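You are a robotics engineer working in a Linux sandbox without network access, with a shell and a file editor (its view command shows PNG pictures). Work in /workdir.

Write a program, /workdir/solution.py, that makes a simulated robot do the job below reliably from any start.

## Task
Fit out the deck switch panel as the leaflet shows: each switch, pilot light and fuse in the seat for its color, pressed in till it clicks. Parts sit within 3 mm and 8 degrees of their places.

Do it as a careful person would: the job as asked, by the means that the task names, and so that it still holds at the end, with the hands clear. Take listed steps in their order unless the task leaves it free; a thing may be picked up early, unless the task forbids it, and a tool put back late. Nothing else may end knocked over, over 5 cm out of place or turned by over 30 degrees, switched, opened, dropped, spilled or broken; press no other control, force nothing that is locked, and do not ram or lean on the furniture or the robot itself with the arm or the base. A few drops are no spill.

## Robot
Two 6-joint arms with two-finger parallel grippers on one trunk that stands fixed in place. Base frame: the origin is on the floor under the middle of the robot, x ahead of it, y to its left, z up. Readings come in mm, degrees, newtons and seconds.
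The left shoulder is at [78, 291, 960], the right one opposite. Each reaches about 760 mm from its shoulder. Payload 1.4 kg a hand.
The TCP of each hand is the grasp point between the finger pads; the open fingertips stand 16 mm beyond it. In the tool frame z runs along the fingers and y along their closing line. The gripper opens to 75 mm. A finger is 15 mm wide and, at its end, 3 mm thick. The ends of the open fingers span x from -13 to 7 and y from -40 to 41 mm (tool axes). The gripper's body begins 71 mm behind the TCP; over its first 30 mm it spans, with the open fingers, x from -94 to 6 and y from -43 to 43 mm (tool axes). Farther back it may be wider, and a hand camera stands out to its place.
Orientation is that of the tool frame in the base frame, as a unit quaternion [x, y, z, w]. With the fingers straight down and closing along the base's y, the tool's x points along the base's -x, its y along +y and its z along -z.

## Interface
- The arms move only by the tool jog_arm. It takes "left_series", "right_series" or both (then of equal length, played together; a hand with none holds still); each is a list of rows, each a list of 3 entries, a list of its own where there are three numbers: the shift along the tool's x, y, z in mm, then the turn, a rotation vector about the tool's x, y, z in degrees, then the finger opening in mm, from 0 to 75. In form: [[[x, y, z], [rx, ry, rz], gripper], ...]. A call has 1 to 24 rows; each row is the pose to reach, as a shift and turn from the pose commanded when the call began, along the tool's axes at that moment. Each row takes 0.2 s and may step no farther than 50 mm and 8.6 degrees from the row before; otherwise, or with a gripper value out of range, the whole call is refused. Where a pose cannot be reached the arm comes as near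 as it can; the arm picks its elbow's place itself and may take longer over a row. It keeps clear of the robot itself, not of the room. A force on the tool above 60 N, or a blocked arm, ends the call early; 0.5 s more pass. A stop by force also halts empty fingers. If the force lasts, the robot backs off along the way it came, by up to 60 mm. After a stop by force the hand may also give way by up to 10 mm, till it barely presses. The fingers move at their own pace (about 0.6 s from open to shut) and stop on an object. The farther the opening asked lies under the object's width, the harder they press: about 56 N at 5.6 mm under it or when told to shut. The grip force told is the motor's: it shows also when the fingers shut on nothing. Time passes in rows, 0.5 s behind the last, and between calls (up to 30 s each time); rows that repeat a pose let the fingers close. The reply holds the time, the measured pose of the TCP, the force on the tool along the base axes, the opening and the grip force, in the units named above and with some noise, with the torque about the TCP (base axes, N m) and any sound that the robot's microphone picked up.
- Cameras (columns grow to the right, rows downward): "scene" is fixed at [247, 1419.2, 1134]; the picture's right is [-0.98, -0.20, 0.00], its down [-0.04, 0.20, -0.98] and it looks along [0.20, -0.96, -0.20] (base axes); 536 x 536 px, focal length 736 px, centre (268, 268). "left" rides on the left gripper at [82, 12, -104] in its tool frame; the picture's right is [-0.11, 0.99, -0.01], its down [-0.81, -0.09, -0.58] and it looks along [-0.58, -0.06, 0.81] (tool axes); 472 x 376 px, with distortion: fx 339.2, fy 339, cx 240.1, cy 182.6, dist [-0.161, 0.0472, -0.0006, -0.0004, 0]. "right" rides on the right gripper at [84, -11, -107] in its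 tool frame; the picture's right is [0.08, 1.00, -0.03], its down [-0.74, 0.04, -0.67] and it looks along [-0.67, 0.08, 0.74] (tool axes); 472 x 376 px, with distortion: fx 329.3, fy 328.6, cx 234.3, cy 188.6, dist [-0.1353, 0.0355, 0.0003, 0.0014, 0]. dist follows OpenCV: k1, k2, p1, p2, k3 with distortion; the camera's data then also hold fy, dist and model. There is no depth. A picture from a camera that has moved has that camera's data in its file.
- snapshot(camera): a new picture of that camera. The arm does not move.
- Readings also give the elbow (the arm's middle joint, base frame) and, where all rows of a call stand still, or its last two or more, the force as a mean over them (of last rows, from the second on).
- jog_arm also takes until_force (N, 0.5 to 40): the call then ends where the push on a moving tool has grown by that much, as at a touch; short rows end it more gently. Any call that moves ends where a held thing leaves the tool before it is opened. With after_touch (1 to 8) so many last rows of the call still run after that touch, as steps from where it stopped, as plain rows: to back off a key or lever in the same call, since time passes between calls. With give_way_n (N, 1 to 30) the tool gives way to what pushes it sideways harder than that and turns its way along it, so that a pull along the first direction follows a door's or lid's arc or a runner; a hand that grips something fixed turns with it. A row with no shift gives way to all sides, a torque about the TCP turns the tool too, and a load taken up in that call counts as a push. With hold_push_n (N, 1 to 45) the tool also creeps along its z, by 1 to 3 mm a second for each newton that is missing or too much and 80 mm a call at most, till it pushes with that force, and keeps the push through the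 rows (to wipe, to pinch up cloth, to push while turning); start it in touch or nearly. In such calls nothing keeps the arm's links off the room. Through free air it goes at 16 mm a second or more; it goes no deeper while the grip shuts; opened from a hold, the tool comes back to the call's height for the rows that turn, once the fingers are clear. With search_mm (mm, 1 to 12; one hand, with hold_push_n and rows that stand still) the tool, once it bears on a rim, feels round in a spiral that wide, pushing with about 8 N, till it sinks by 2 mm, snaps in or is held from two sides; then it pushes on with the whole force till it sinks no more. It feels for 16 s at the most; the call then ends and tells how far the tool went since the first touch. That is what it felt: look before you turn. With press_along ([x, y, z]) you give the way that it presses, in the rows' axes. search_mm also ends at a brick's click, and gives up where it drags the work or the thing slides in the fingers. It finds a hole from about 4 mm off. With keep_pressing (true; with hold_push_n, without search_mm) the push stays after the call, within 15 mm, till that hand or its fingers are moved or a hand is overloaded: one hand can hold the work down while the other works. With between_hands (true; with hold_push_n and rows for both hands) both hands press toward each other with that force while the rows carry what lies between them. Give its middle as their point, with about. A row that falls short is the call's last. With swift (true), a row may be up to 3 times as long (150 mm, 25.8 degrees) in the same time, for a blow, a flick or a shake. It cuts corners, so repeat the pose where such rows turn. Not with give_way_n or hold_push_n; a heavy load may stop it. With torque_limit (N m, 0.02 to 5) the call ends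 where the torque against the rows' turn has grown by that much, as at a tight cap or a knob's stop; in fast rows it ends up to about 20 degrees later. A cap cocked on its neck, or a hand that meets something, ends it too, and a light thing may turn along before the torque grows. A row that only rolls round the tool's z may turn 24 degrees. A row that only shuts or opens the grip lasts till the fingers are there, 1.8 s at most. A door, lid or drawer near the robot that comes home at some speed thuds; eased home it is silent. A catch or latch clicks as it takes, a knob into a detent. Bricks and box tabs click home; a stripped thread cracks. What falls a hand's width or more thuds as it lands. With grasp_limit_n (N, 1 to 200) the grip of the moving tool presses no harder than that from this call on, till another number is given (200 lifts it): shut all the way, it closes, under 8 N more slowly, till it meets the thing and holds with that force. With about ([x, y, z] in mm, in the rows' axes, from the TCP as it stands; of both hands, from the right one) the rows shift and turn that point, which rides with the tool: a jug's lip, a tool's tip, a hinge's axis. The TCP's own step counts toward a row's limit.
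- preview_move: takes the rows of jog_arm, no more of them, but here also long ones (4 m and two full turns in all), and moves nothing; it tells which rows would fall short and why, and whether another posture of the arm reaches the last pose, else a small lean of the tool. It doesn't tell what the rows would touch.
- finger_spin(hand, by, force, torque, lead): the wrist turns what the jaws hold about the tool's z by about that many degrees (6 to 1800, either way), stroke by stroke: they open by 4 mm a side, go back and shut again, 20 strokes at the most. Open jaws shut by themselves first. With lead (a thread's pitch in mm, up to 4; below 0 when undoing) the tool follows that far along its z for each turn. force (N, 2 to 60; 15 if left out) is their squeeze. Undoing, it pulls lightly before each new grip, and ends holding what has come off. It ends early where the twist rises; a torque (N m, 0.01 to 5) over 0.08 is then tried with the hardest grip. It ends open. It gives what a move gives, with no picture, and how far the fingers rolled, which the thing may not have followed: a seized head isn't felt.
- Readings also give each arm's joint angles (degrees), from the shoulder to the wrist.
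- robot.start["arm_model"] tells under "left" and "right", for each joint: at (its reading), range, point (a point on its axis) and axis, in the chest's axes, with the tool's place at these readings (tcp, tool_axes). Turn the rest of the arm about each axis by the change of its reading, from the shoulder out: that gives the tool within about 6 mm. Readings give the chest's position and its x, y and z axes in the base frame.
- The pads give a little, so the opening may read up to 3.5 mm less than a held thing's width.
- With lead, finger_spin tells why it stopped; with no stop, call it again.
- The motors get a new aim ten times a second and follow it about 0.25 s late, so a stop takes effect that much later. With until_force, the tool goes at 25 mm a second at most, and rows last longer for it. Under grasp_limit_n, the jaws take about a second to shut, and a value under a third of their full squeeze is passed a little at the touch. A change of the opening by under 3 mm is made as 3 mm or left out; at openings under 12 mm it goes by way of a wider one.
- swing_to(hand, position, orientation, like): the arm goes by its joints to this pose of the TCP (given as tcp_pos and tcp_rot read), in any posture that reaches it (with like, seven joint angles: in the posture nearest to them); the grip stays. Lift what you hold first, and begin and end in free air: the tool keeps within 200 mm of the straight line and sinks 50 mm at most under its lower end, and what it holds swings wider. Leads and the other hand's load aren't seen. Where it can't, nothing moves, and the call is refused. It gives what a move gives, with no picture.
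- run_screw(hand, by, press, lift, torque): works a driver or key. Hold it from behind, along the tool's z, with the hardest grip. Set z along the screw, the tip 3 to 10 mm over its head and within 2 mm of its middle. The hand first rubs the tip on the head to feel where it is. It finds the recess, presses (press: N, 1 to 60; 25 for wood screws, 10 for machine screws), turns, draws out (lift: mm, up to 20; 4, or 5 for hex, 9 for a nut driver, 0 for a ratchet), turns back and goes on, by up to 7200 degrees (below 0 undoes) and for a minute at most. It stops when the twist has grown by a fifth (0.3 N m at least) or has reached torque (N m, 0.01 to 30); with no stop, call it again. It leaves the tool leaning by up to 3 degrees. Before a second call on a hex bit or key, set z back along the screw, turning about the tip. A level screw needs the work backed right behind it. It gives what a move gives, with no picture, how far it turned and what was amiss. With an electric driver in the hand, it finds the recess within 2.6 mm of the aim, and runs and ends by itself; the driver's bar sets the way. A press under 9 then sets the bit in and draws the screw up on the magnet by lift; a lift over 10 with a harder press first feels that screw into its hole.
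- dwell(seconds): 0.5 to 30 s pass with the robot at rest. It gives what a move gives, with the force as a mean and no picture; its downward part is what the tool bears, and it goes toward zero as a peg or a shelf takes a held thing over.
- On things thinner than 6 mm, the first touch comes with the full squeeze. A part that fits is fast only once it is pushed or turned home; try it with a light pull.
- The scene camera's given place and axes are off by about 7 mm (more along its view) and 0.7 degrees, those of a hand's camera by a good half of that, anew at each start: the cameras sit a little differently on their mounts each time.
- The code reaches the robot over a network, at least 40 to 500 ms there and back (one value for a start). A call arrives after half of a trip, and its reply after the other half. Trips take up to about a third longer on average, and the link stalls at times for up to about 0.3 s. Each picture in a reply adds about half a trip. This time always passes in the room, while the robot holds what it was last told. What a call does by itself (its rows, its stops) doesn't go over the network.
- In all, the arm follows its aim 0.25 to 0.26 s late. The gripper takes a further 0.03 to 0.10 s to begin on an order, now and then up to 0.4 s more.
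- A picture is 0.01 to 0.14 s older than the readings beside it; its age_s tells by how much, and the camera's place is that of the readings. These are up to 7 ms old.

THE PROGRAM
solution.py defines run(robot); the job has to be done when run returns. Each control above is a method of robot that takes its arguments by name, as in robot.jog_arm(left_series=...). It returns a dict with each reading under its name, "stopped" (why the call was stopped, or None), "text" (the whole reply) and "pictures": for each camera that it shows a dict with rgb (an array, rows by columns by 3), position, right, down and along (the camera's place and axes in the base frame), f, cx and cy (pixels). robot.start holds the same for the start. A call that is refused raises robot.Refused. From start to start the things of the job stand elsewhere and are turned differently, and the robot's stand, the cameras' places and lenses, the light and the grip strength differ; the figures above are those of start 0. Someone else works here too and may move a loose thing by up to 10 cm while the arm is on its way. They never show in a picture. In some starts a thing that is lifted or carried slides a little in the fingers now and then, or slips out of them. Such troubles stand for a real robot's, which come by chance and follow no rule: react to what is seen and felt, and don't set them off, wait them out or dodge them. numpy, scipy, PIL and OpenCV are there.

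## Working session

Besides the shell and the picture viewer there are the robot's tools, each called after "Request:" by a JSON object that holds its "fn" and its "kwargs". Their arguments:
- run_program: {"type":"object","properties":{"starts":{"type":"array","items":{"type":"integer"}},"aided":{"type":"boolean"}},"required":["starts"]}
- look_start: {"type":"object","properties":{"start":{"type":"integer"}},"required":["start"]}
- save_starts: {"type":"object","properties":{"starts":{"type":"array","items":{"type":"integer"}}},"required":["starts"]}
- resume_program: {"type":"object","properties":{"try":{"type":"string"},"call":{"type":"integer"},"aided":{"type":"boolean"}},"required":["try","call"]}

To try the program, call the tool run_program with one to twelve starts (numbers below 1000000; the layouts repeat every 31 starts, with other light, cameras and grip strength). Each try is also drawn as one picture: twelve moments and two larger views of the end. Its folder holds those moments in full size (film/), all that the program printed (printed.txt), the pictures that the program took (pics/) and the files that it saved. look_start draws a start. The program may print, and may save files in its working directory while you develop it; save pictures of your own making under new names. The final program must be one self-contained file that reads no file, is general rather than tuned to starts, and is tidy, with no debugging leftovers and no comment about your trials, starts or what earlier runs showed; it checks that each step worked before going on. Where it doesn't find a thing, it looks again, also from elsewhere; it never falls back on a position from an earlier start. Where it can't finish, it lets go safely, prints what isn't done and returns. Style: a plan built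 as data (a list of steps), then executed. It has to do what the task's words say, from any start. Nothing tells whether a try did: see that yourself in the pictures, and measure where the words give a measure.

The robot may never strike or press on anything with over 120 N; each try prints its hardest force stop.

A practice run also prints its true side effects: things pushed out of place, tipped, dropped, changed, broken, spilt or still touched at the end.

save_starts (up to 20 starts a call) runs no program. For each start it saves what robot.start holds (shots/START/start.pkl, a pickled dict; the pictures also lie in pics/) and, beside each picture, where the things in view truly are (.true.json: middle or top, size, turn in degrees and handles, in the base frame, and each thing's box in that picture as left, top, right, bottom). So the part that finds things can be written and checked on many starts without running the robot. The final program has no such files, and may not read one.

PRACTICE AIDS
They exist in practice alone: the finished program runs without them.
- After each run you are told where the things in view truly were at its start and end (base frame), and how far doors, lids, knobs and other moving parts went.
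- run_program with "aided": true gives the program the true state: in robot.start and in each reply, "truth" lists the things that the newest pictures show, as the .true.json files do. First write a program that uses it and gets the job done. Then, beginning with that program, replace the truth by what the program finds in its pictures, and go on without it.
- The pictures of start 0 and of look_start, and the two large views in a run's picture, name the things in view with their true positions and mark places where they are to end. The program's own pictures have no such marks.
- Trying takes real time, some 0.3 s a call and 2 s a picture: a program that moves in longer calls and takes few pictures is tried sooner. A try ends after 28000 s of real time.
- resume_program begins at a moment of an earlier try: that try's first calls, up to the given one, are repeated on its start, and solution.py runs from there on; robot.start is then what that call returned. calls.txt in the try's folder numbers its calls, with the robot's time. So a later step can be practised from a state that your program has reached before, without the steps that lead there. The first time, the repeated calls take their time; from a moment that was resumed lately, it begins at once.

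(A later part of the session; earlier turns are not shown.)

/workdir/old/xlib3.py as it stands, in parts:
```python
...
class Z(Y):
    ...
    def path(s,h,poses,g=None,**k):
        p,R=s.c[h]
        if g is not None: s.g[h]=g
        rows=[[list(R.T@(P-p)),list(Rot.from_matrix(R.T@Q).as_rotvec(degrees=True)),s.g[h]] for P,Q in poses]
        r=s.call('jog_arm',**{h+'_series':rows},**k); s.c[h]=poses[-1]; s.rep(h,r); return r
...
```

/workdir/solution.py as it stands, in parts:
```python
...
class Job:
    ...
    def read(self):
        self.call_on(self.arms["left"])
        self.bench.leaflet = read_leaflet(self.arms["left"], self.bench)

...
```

```bash
cd /workdir && cmp solution.py final_053.py && echo same && ls runs/053_start211 && ls runs/053_start211/film && python -c "
import ast;ast.parse(open('solution.py').read());print('ok')" && grep -n "open(\|imwrite\|pickle" solution.py | head
```

```text
same
calls.txt
film
film.png
pics
printed.txt
solution.py
00_0s.png
01_61s.png
02_101s.png
03_169s.png
04_269s.png
05_377s.png
06_584s.png
07_760s.png
08_936s.png
09_1154s.png
10_1350s.png
11_1624s.png
ok
```

View /workdir/runs/053_start211/film.png

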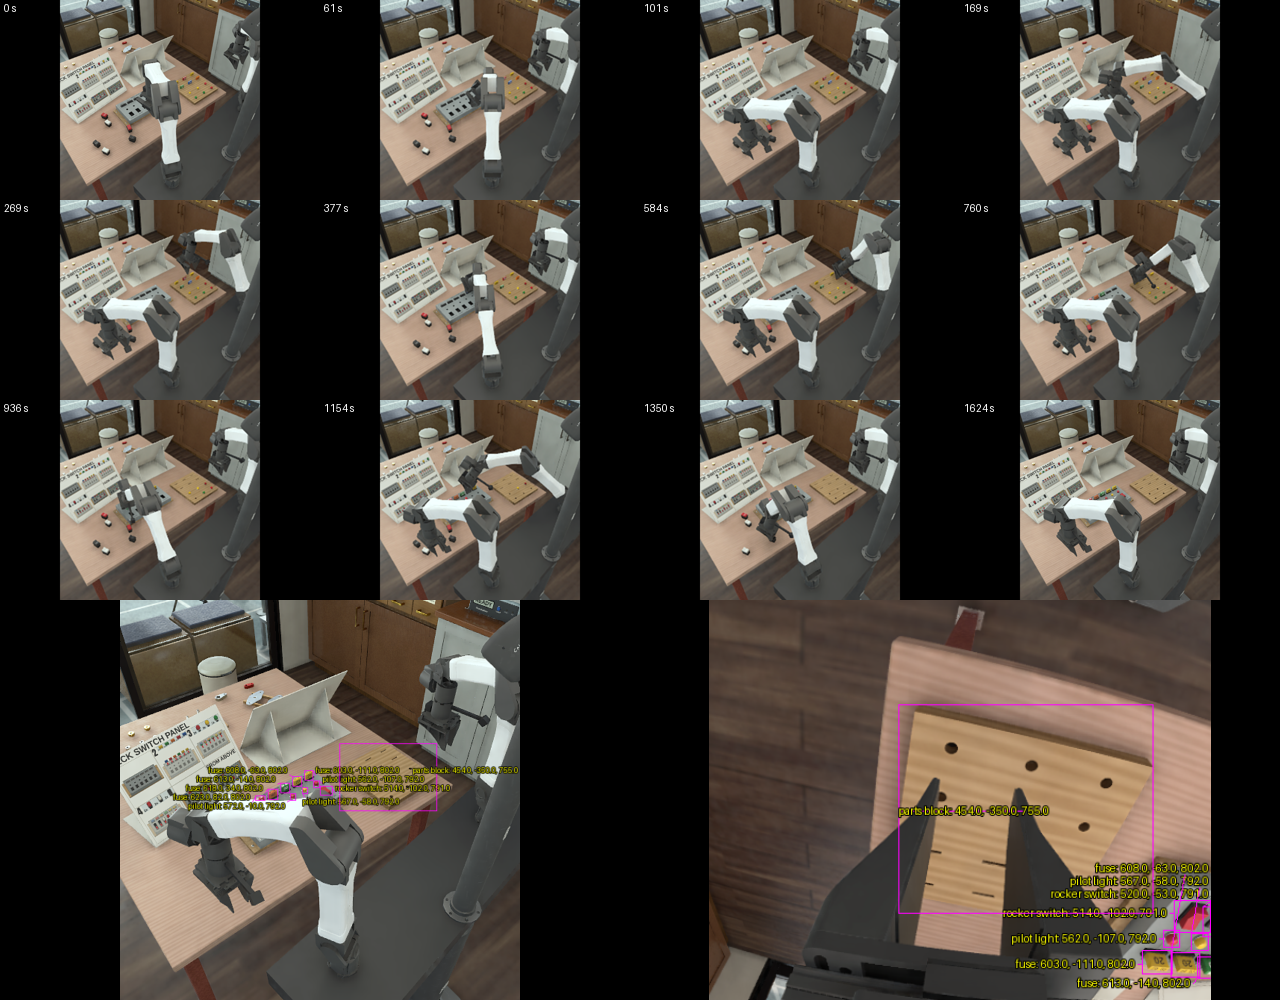

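```bash
cd /workdir && ls runs/053_start211/pics | grep png | tail -8; cat > t2.py <<'E'
import glob,cv2,numpy as np,os,re
def key(p): return int(os.path.basename(p).split('_')[0])
for name,starts in (('e1',range(211,217)),('e2',range(217,223))):
    tiles=[]
    for s in starts:
        ps=sorted([p for p in glob.glob(f'runs/053_start{s}/pics/*.png') if 'scene' not in p],key=key)
        im=cv2.imread(ps[-1]); im=cv2.resize(im,None,fx=1.3,fy=1.3,interpolation=cv2.INTER_CUBIC)
        cv2.putText(im,f'{s} {os.path.basename(ps[-1])} n={len(ps)}',(5,18),0,0.6,(0,255,255),2)
        tiles.append(im)
    cv2.imwrite(f'v/{name}.png',np.vstack([np.hstack(tiles[:3]),np.hstack(tiles[3:])]))
E
python t2.py; tail -5 runs/053_start211/calls.txt
```

```text
963_left.png
965_left.png
970_left.png
972_left.png
986_left.png
988_left.png
990_left.png
997_left.png
957 1614.2 s jog_arm
958 1616.2 s jog_arm
959 1617.0 s swing_to
960 1622.4 s jog_arm
961 1624.0 s jog_arm
```

View /workdir/v/e1.png

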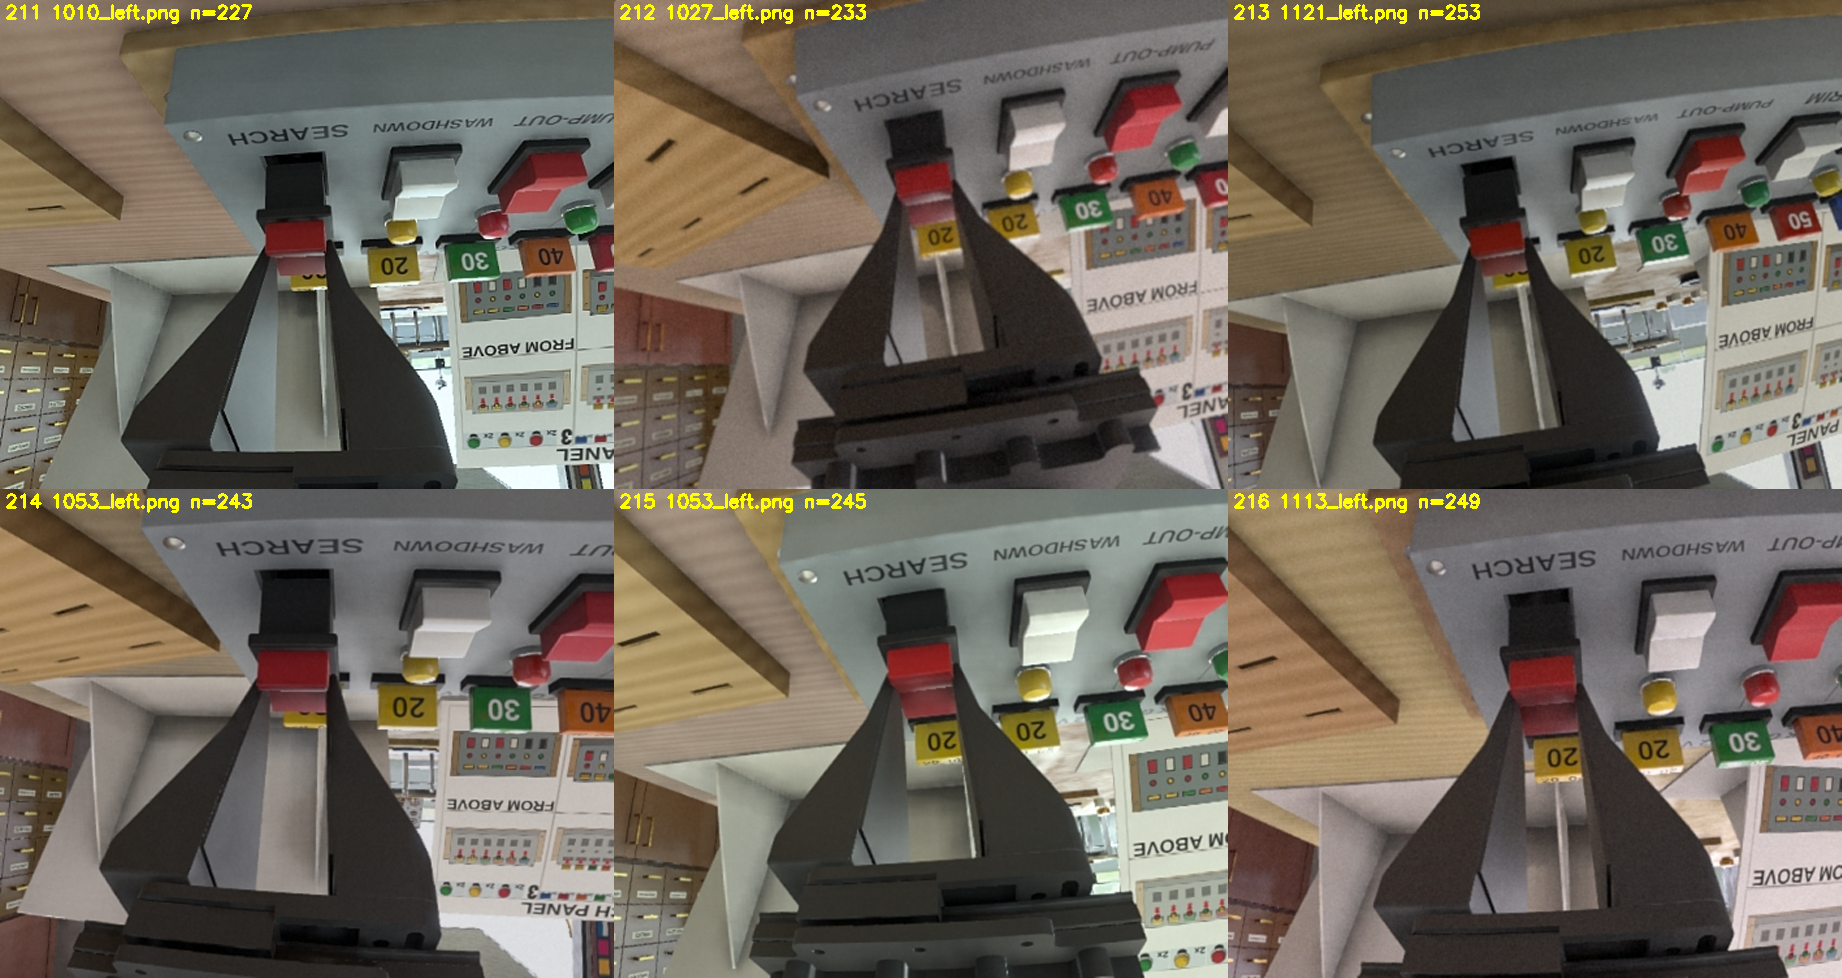

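```bash
cd /workdir && cat > t3.py <<'E'
import glob,cv2,numpy as np,os
def key(p): return int(os.path.basename(p).split('_')[0])
for s in (211,217):
    ps=sorted([p for p in glob.glob(f'runs/053_start{s}/pics/*.png') if 'scene' not in p],key=key)
    tiles=[]
    for p in ps[-48::3]:
        im=cv2.imread(p)
        cv2.putText(im,f'{s} {os.path.basename(p)}',(5,18),0,0.55,(0,255,255),2)
        tiles.append(im)
    cv2.imwrite(f'v/f{s}.png',np.vstack([np.hstack(tiles[i:i+4]) for i in range(0,16,4)]))
E
python t3.py
```

```text
(no output)
```

View /workdir/v/f211.png

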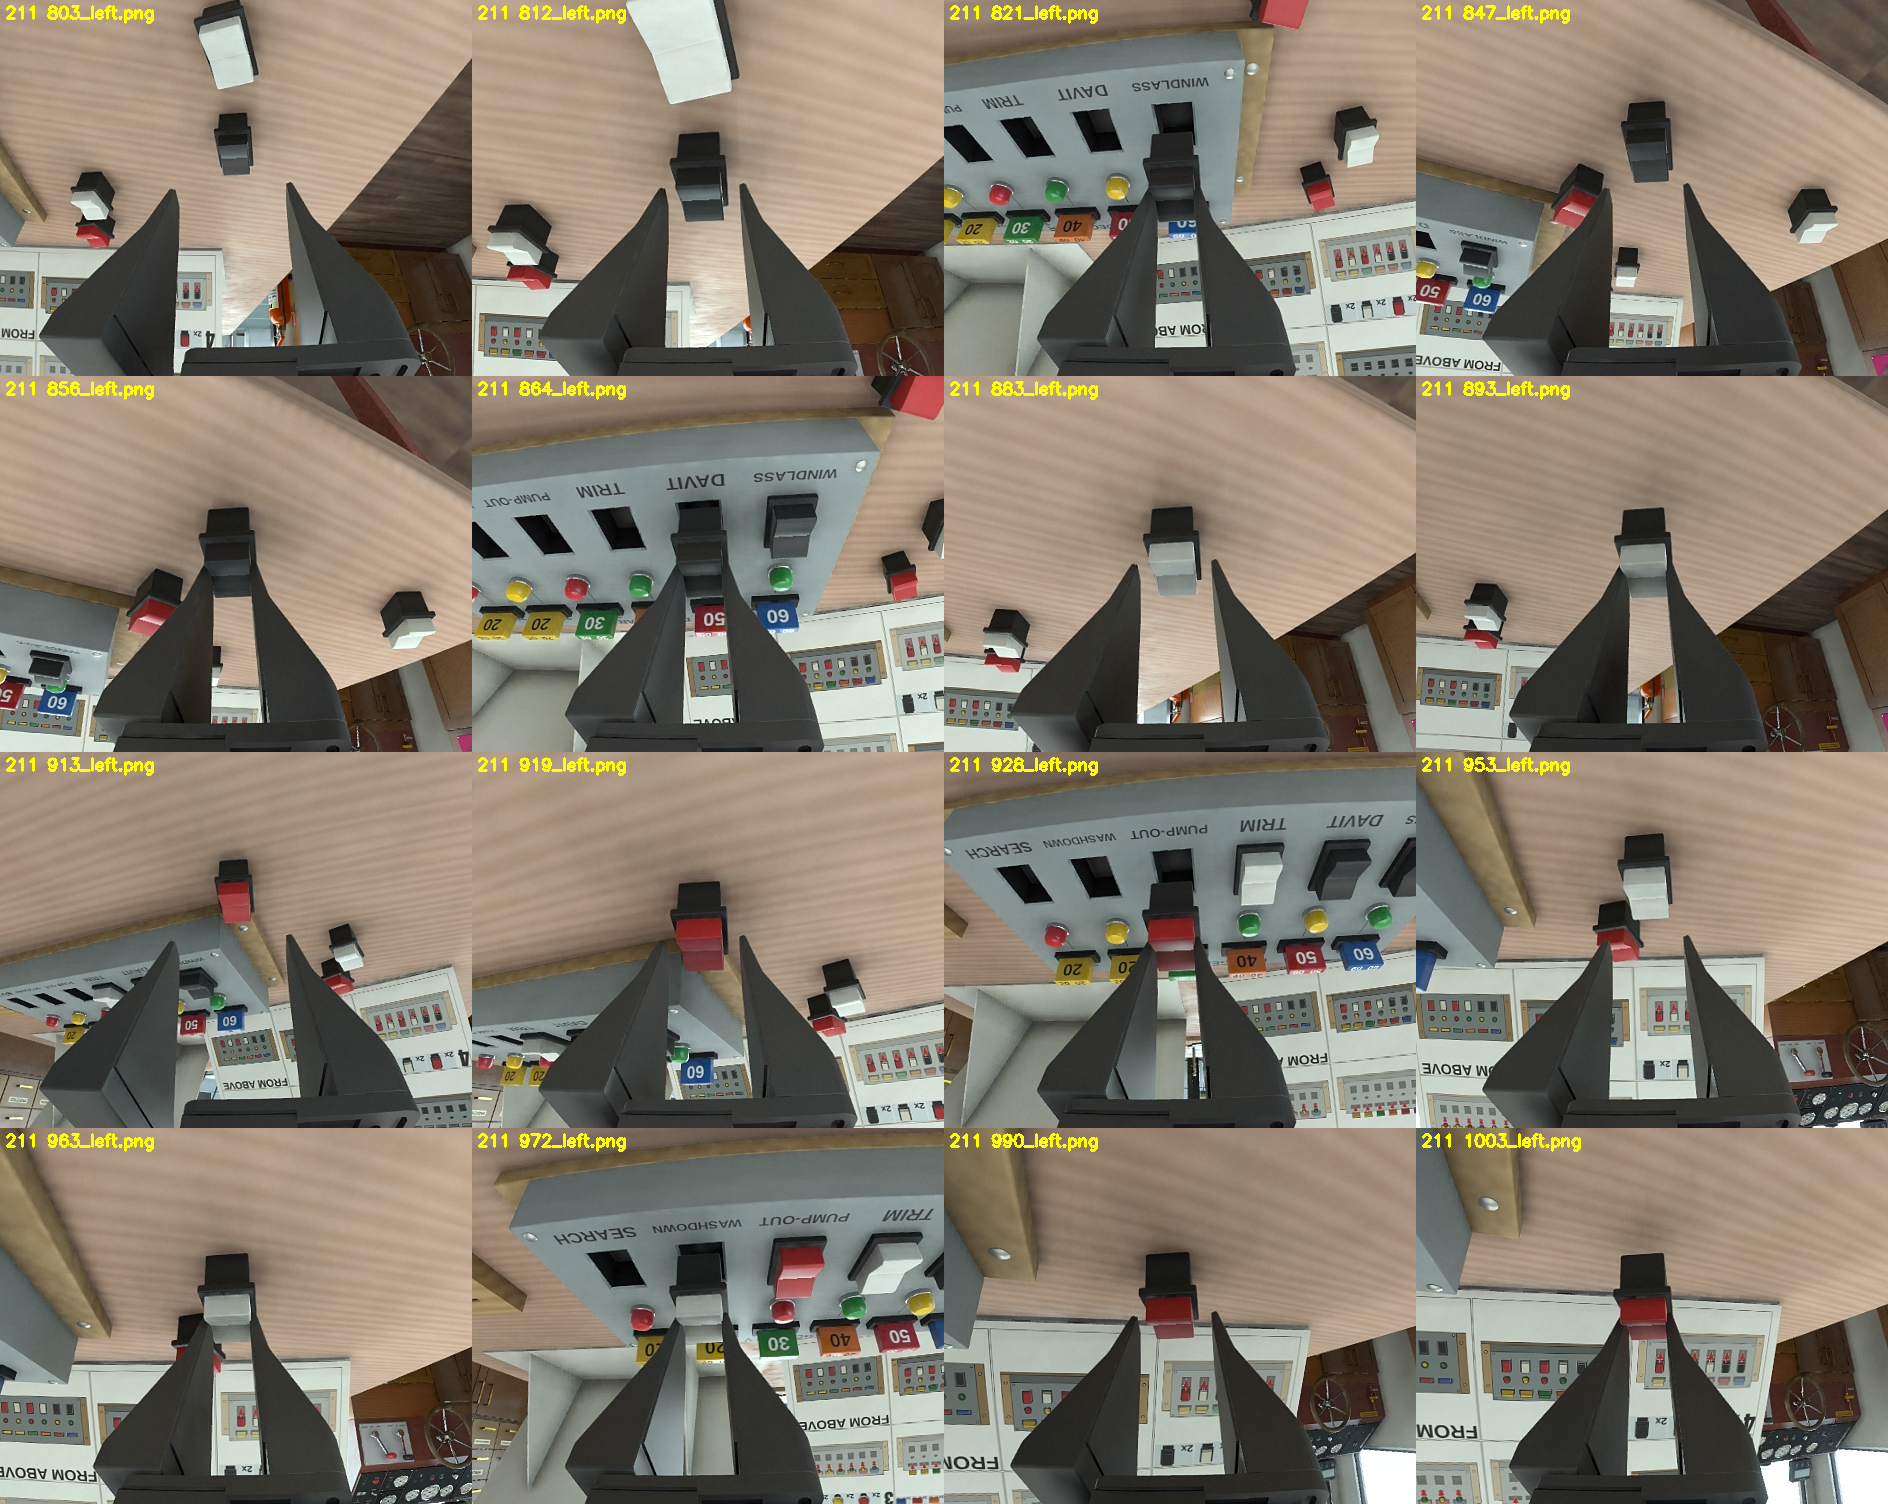

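View /workdir/v/f217.png

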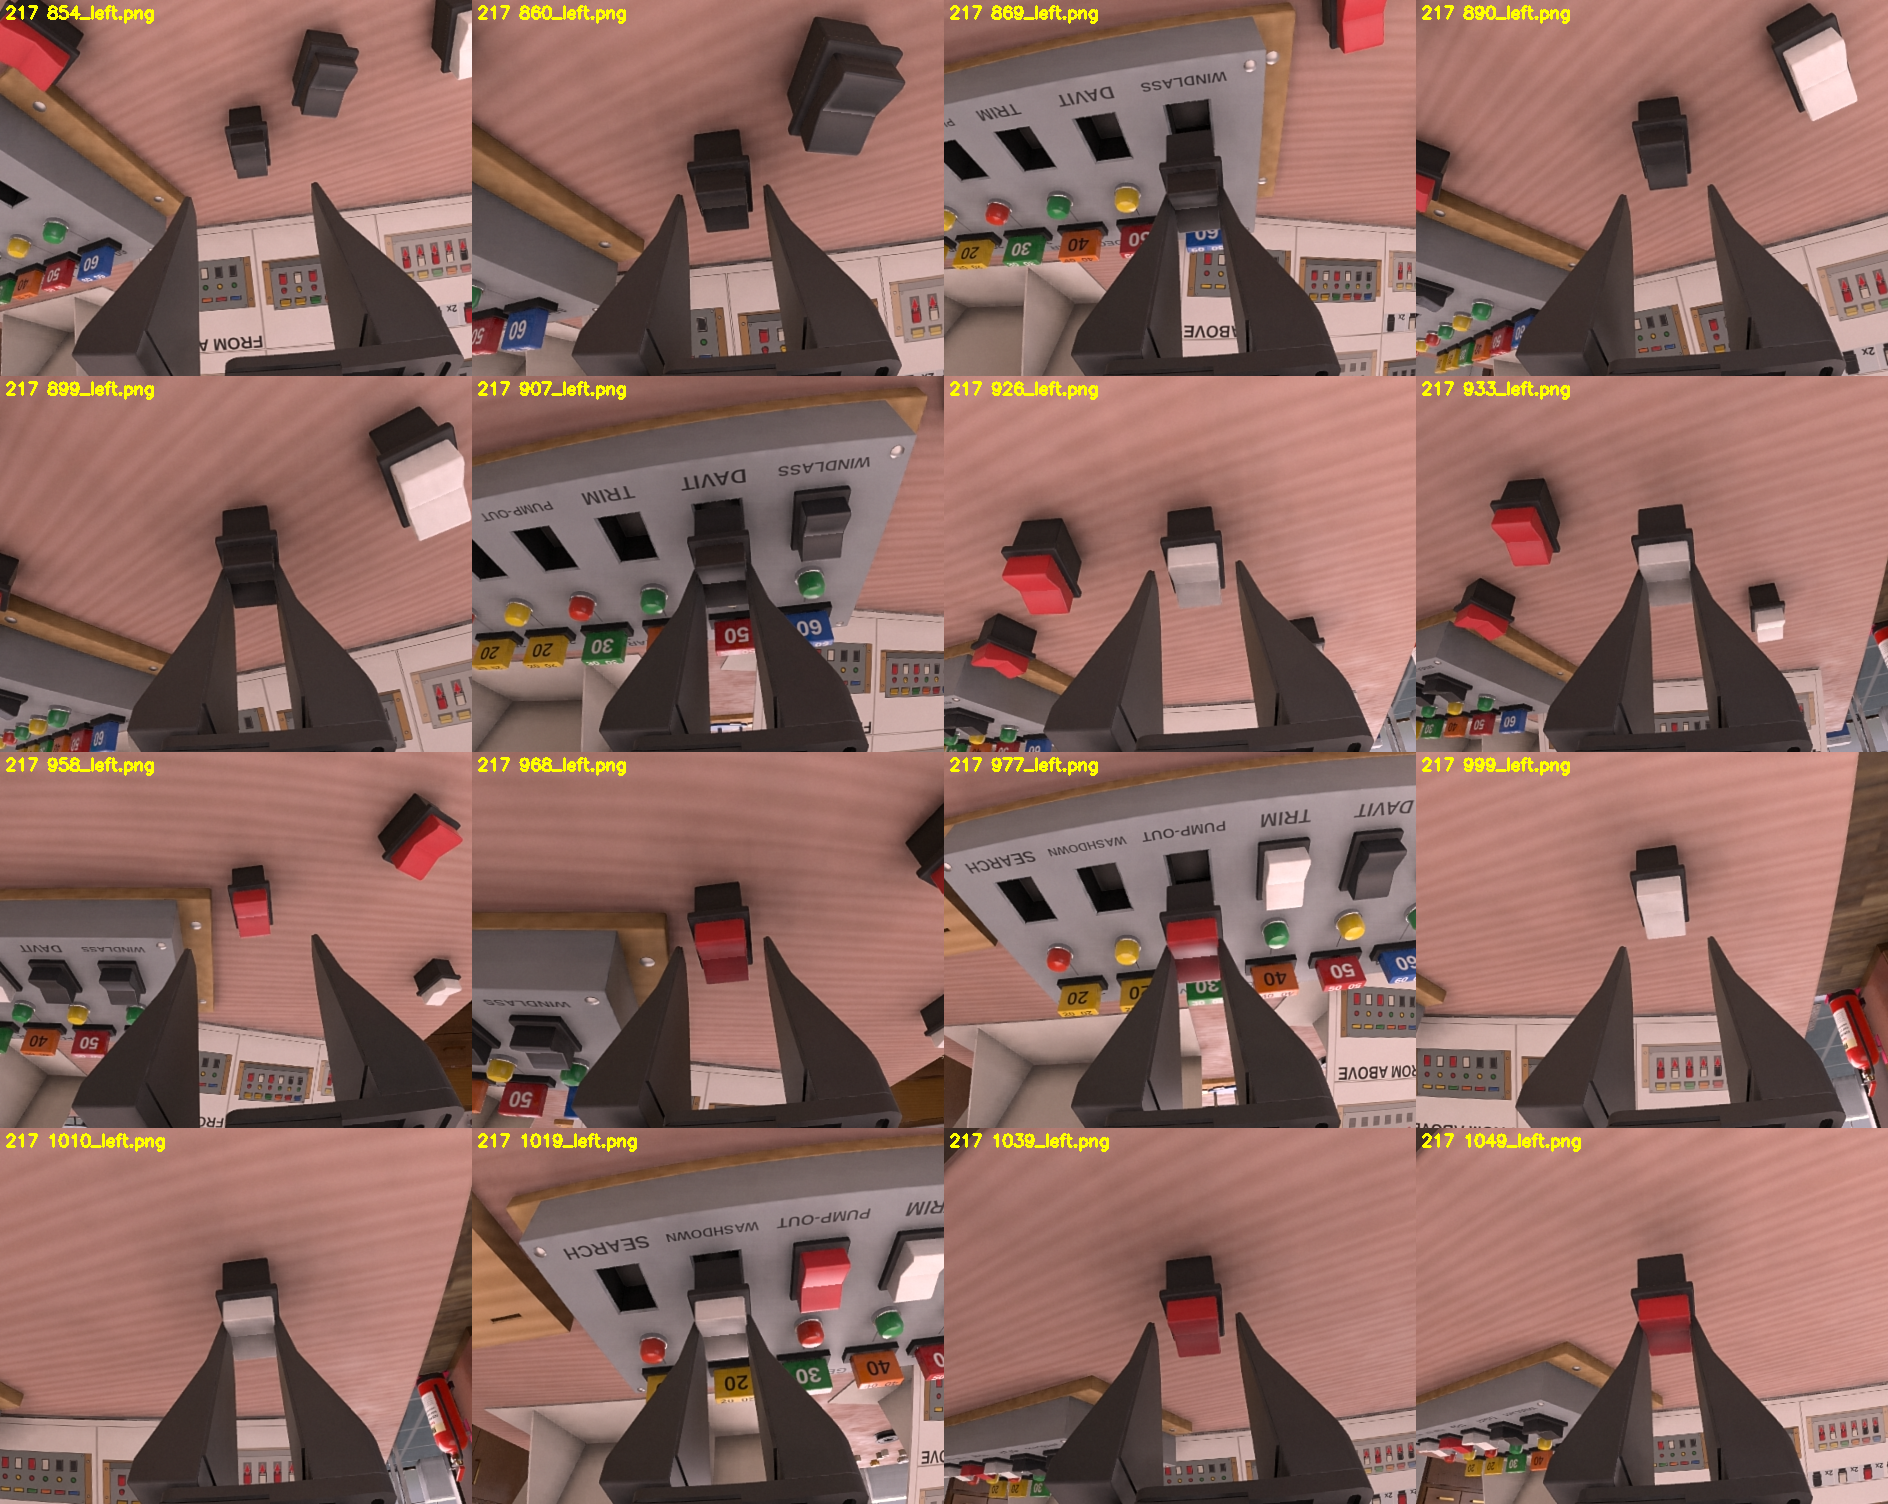

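View /workdir/v/e2.png

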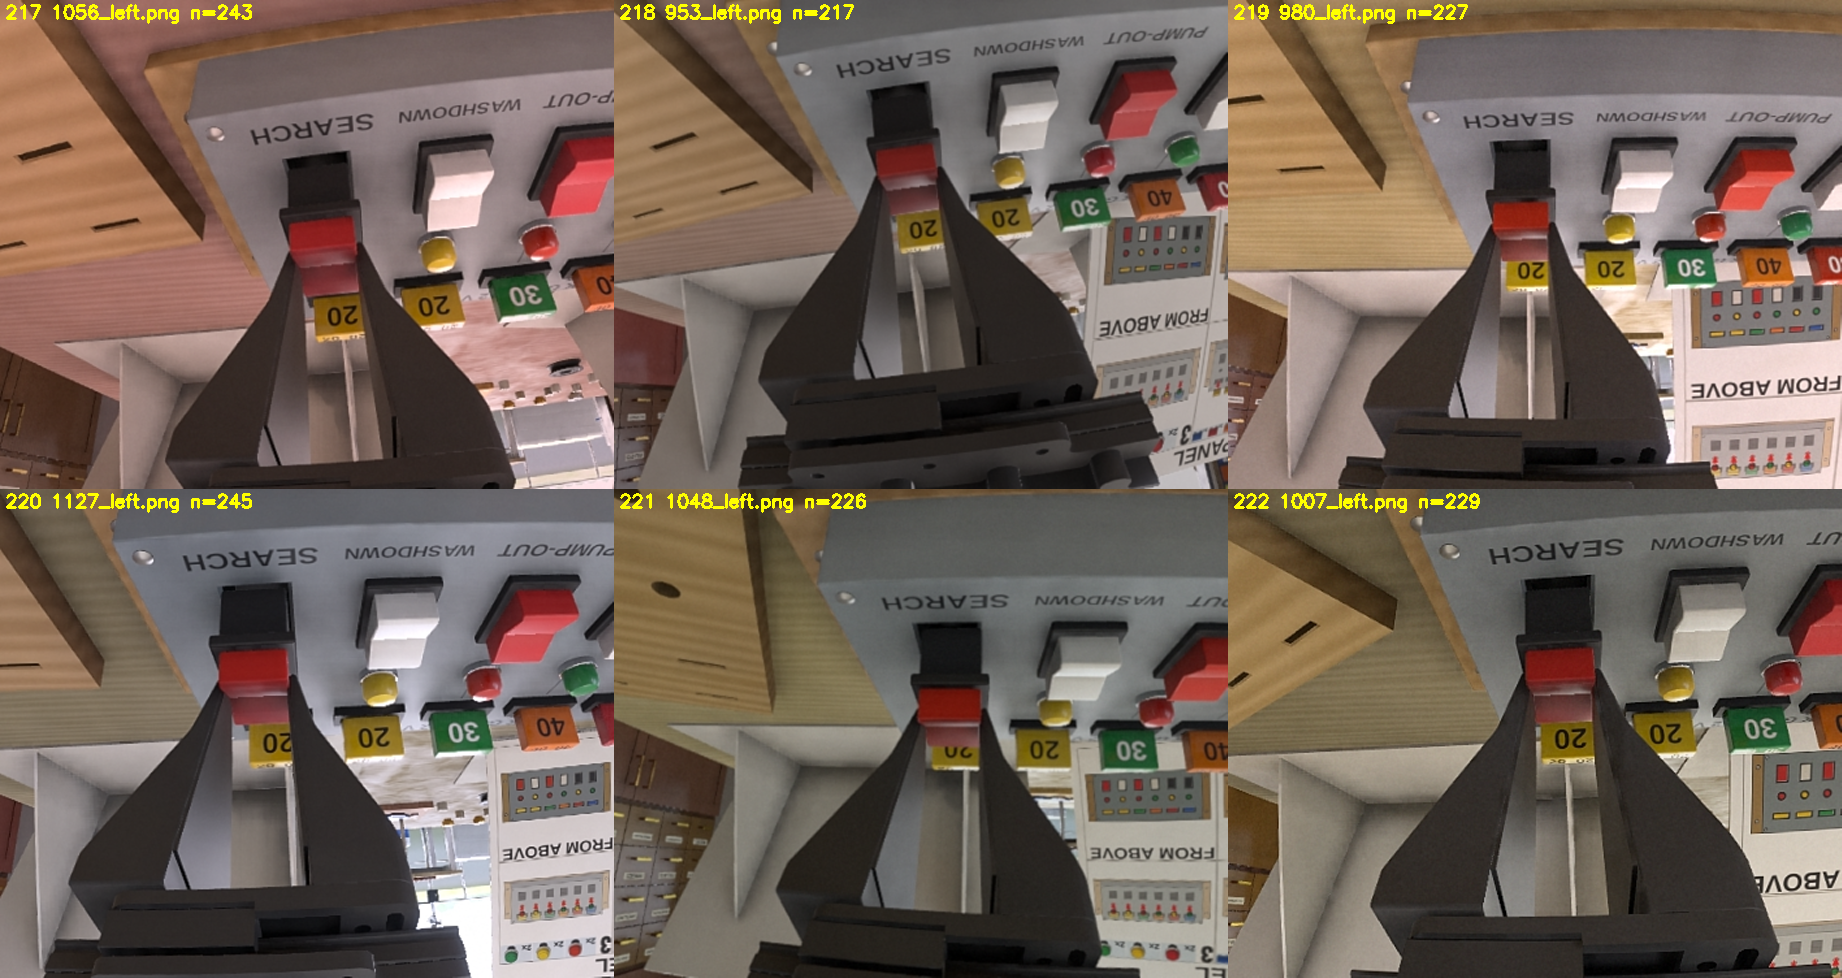

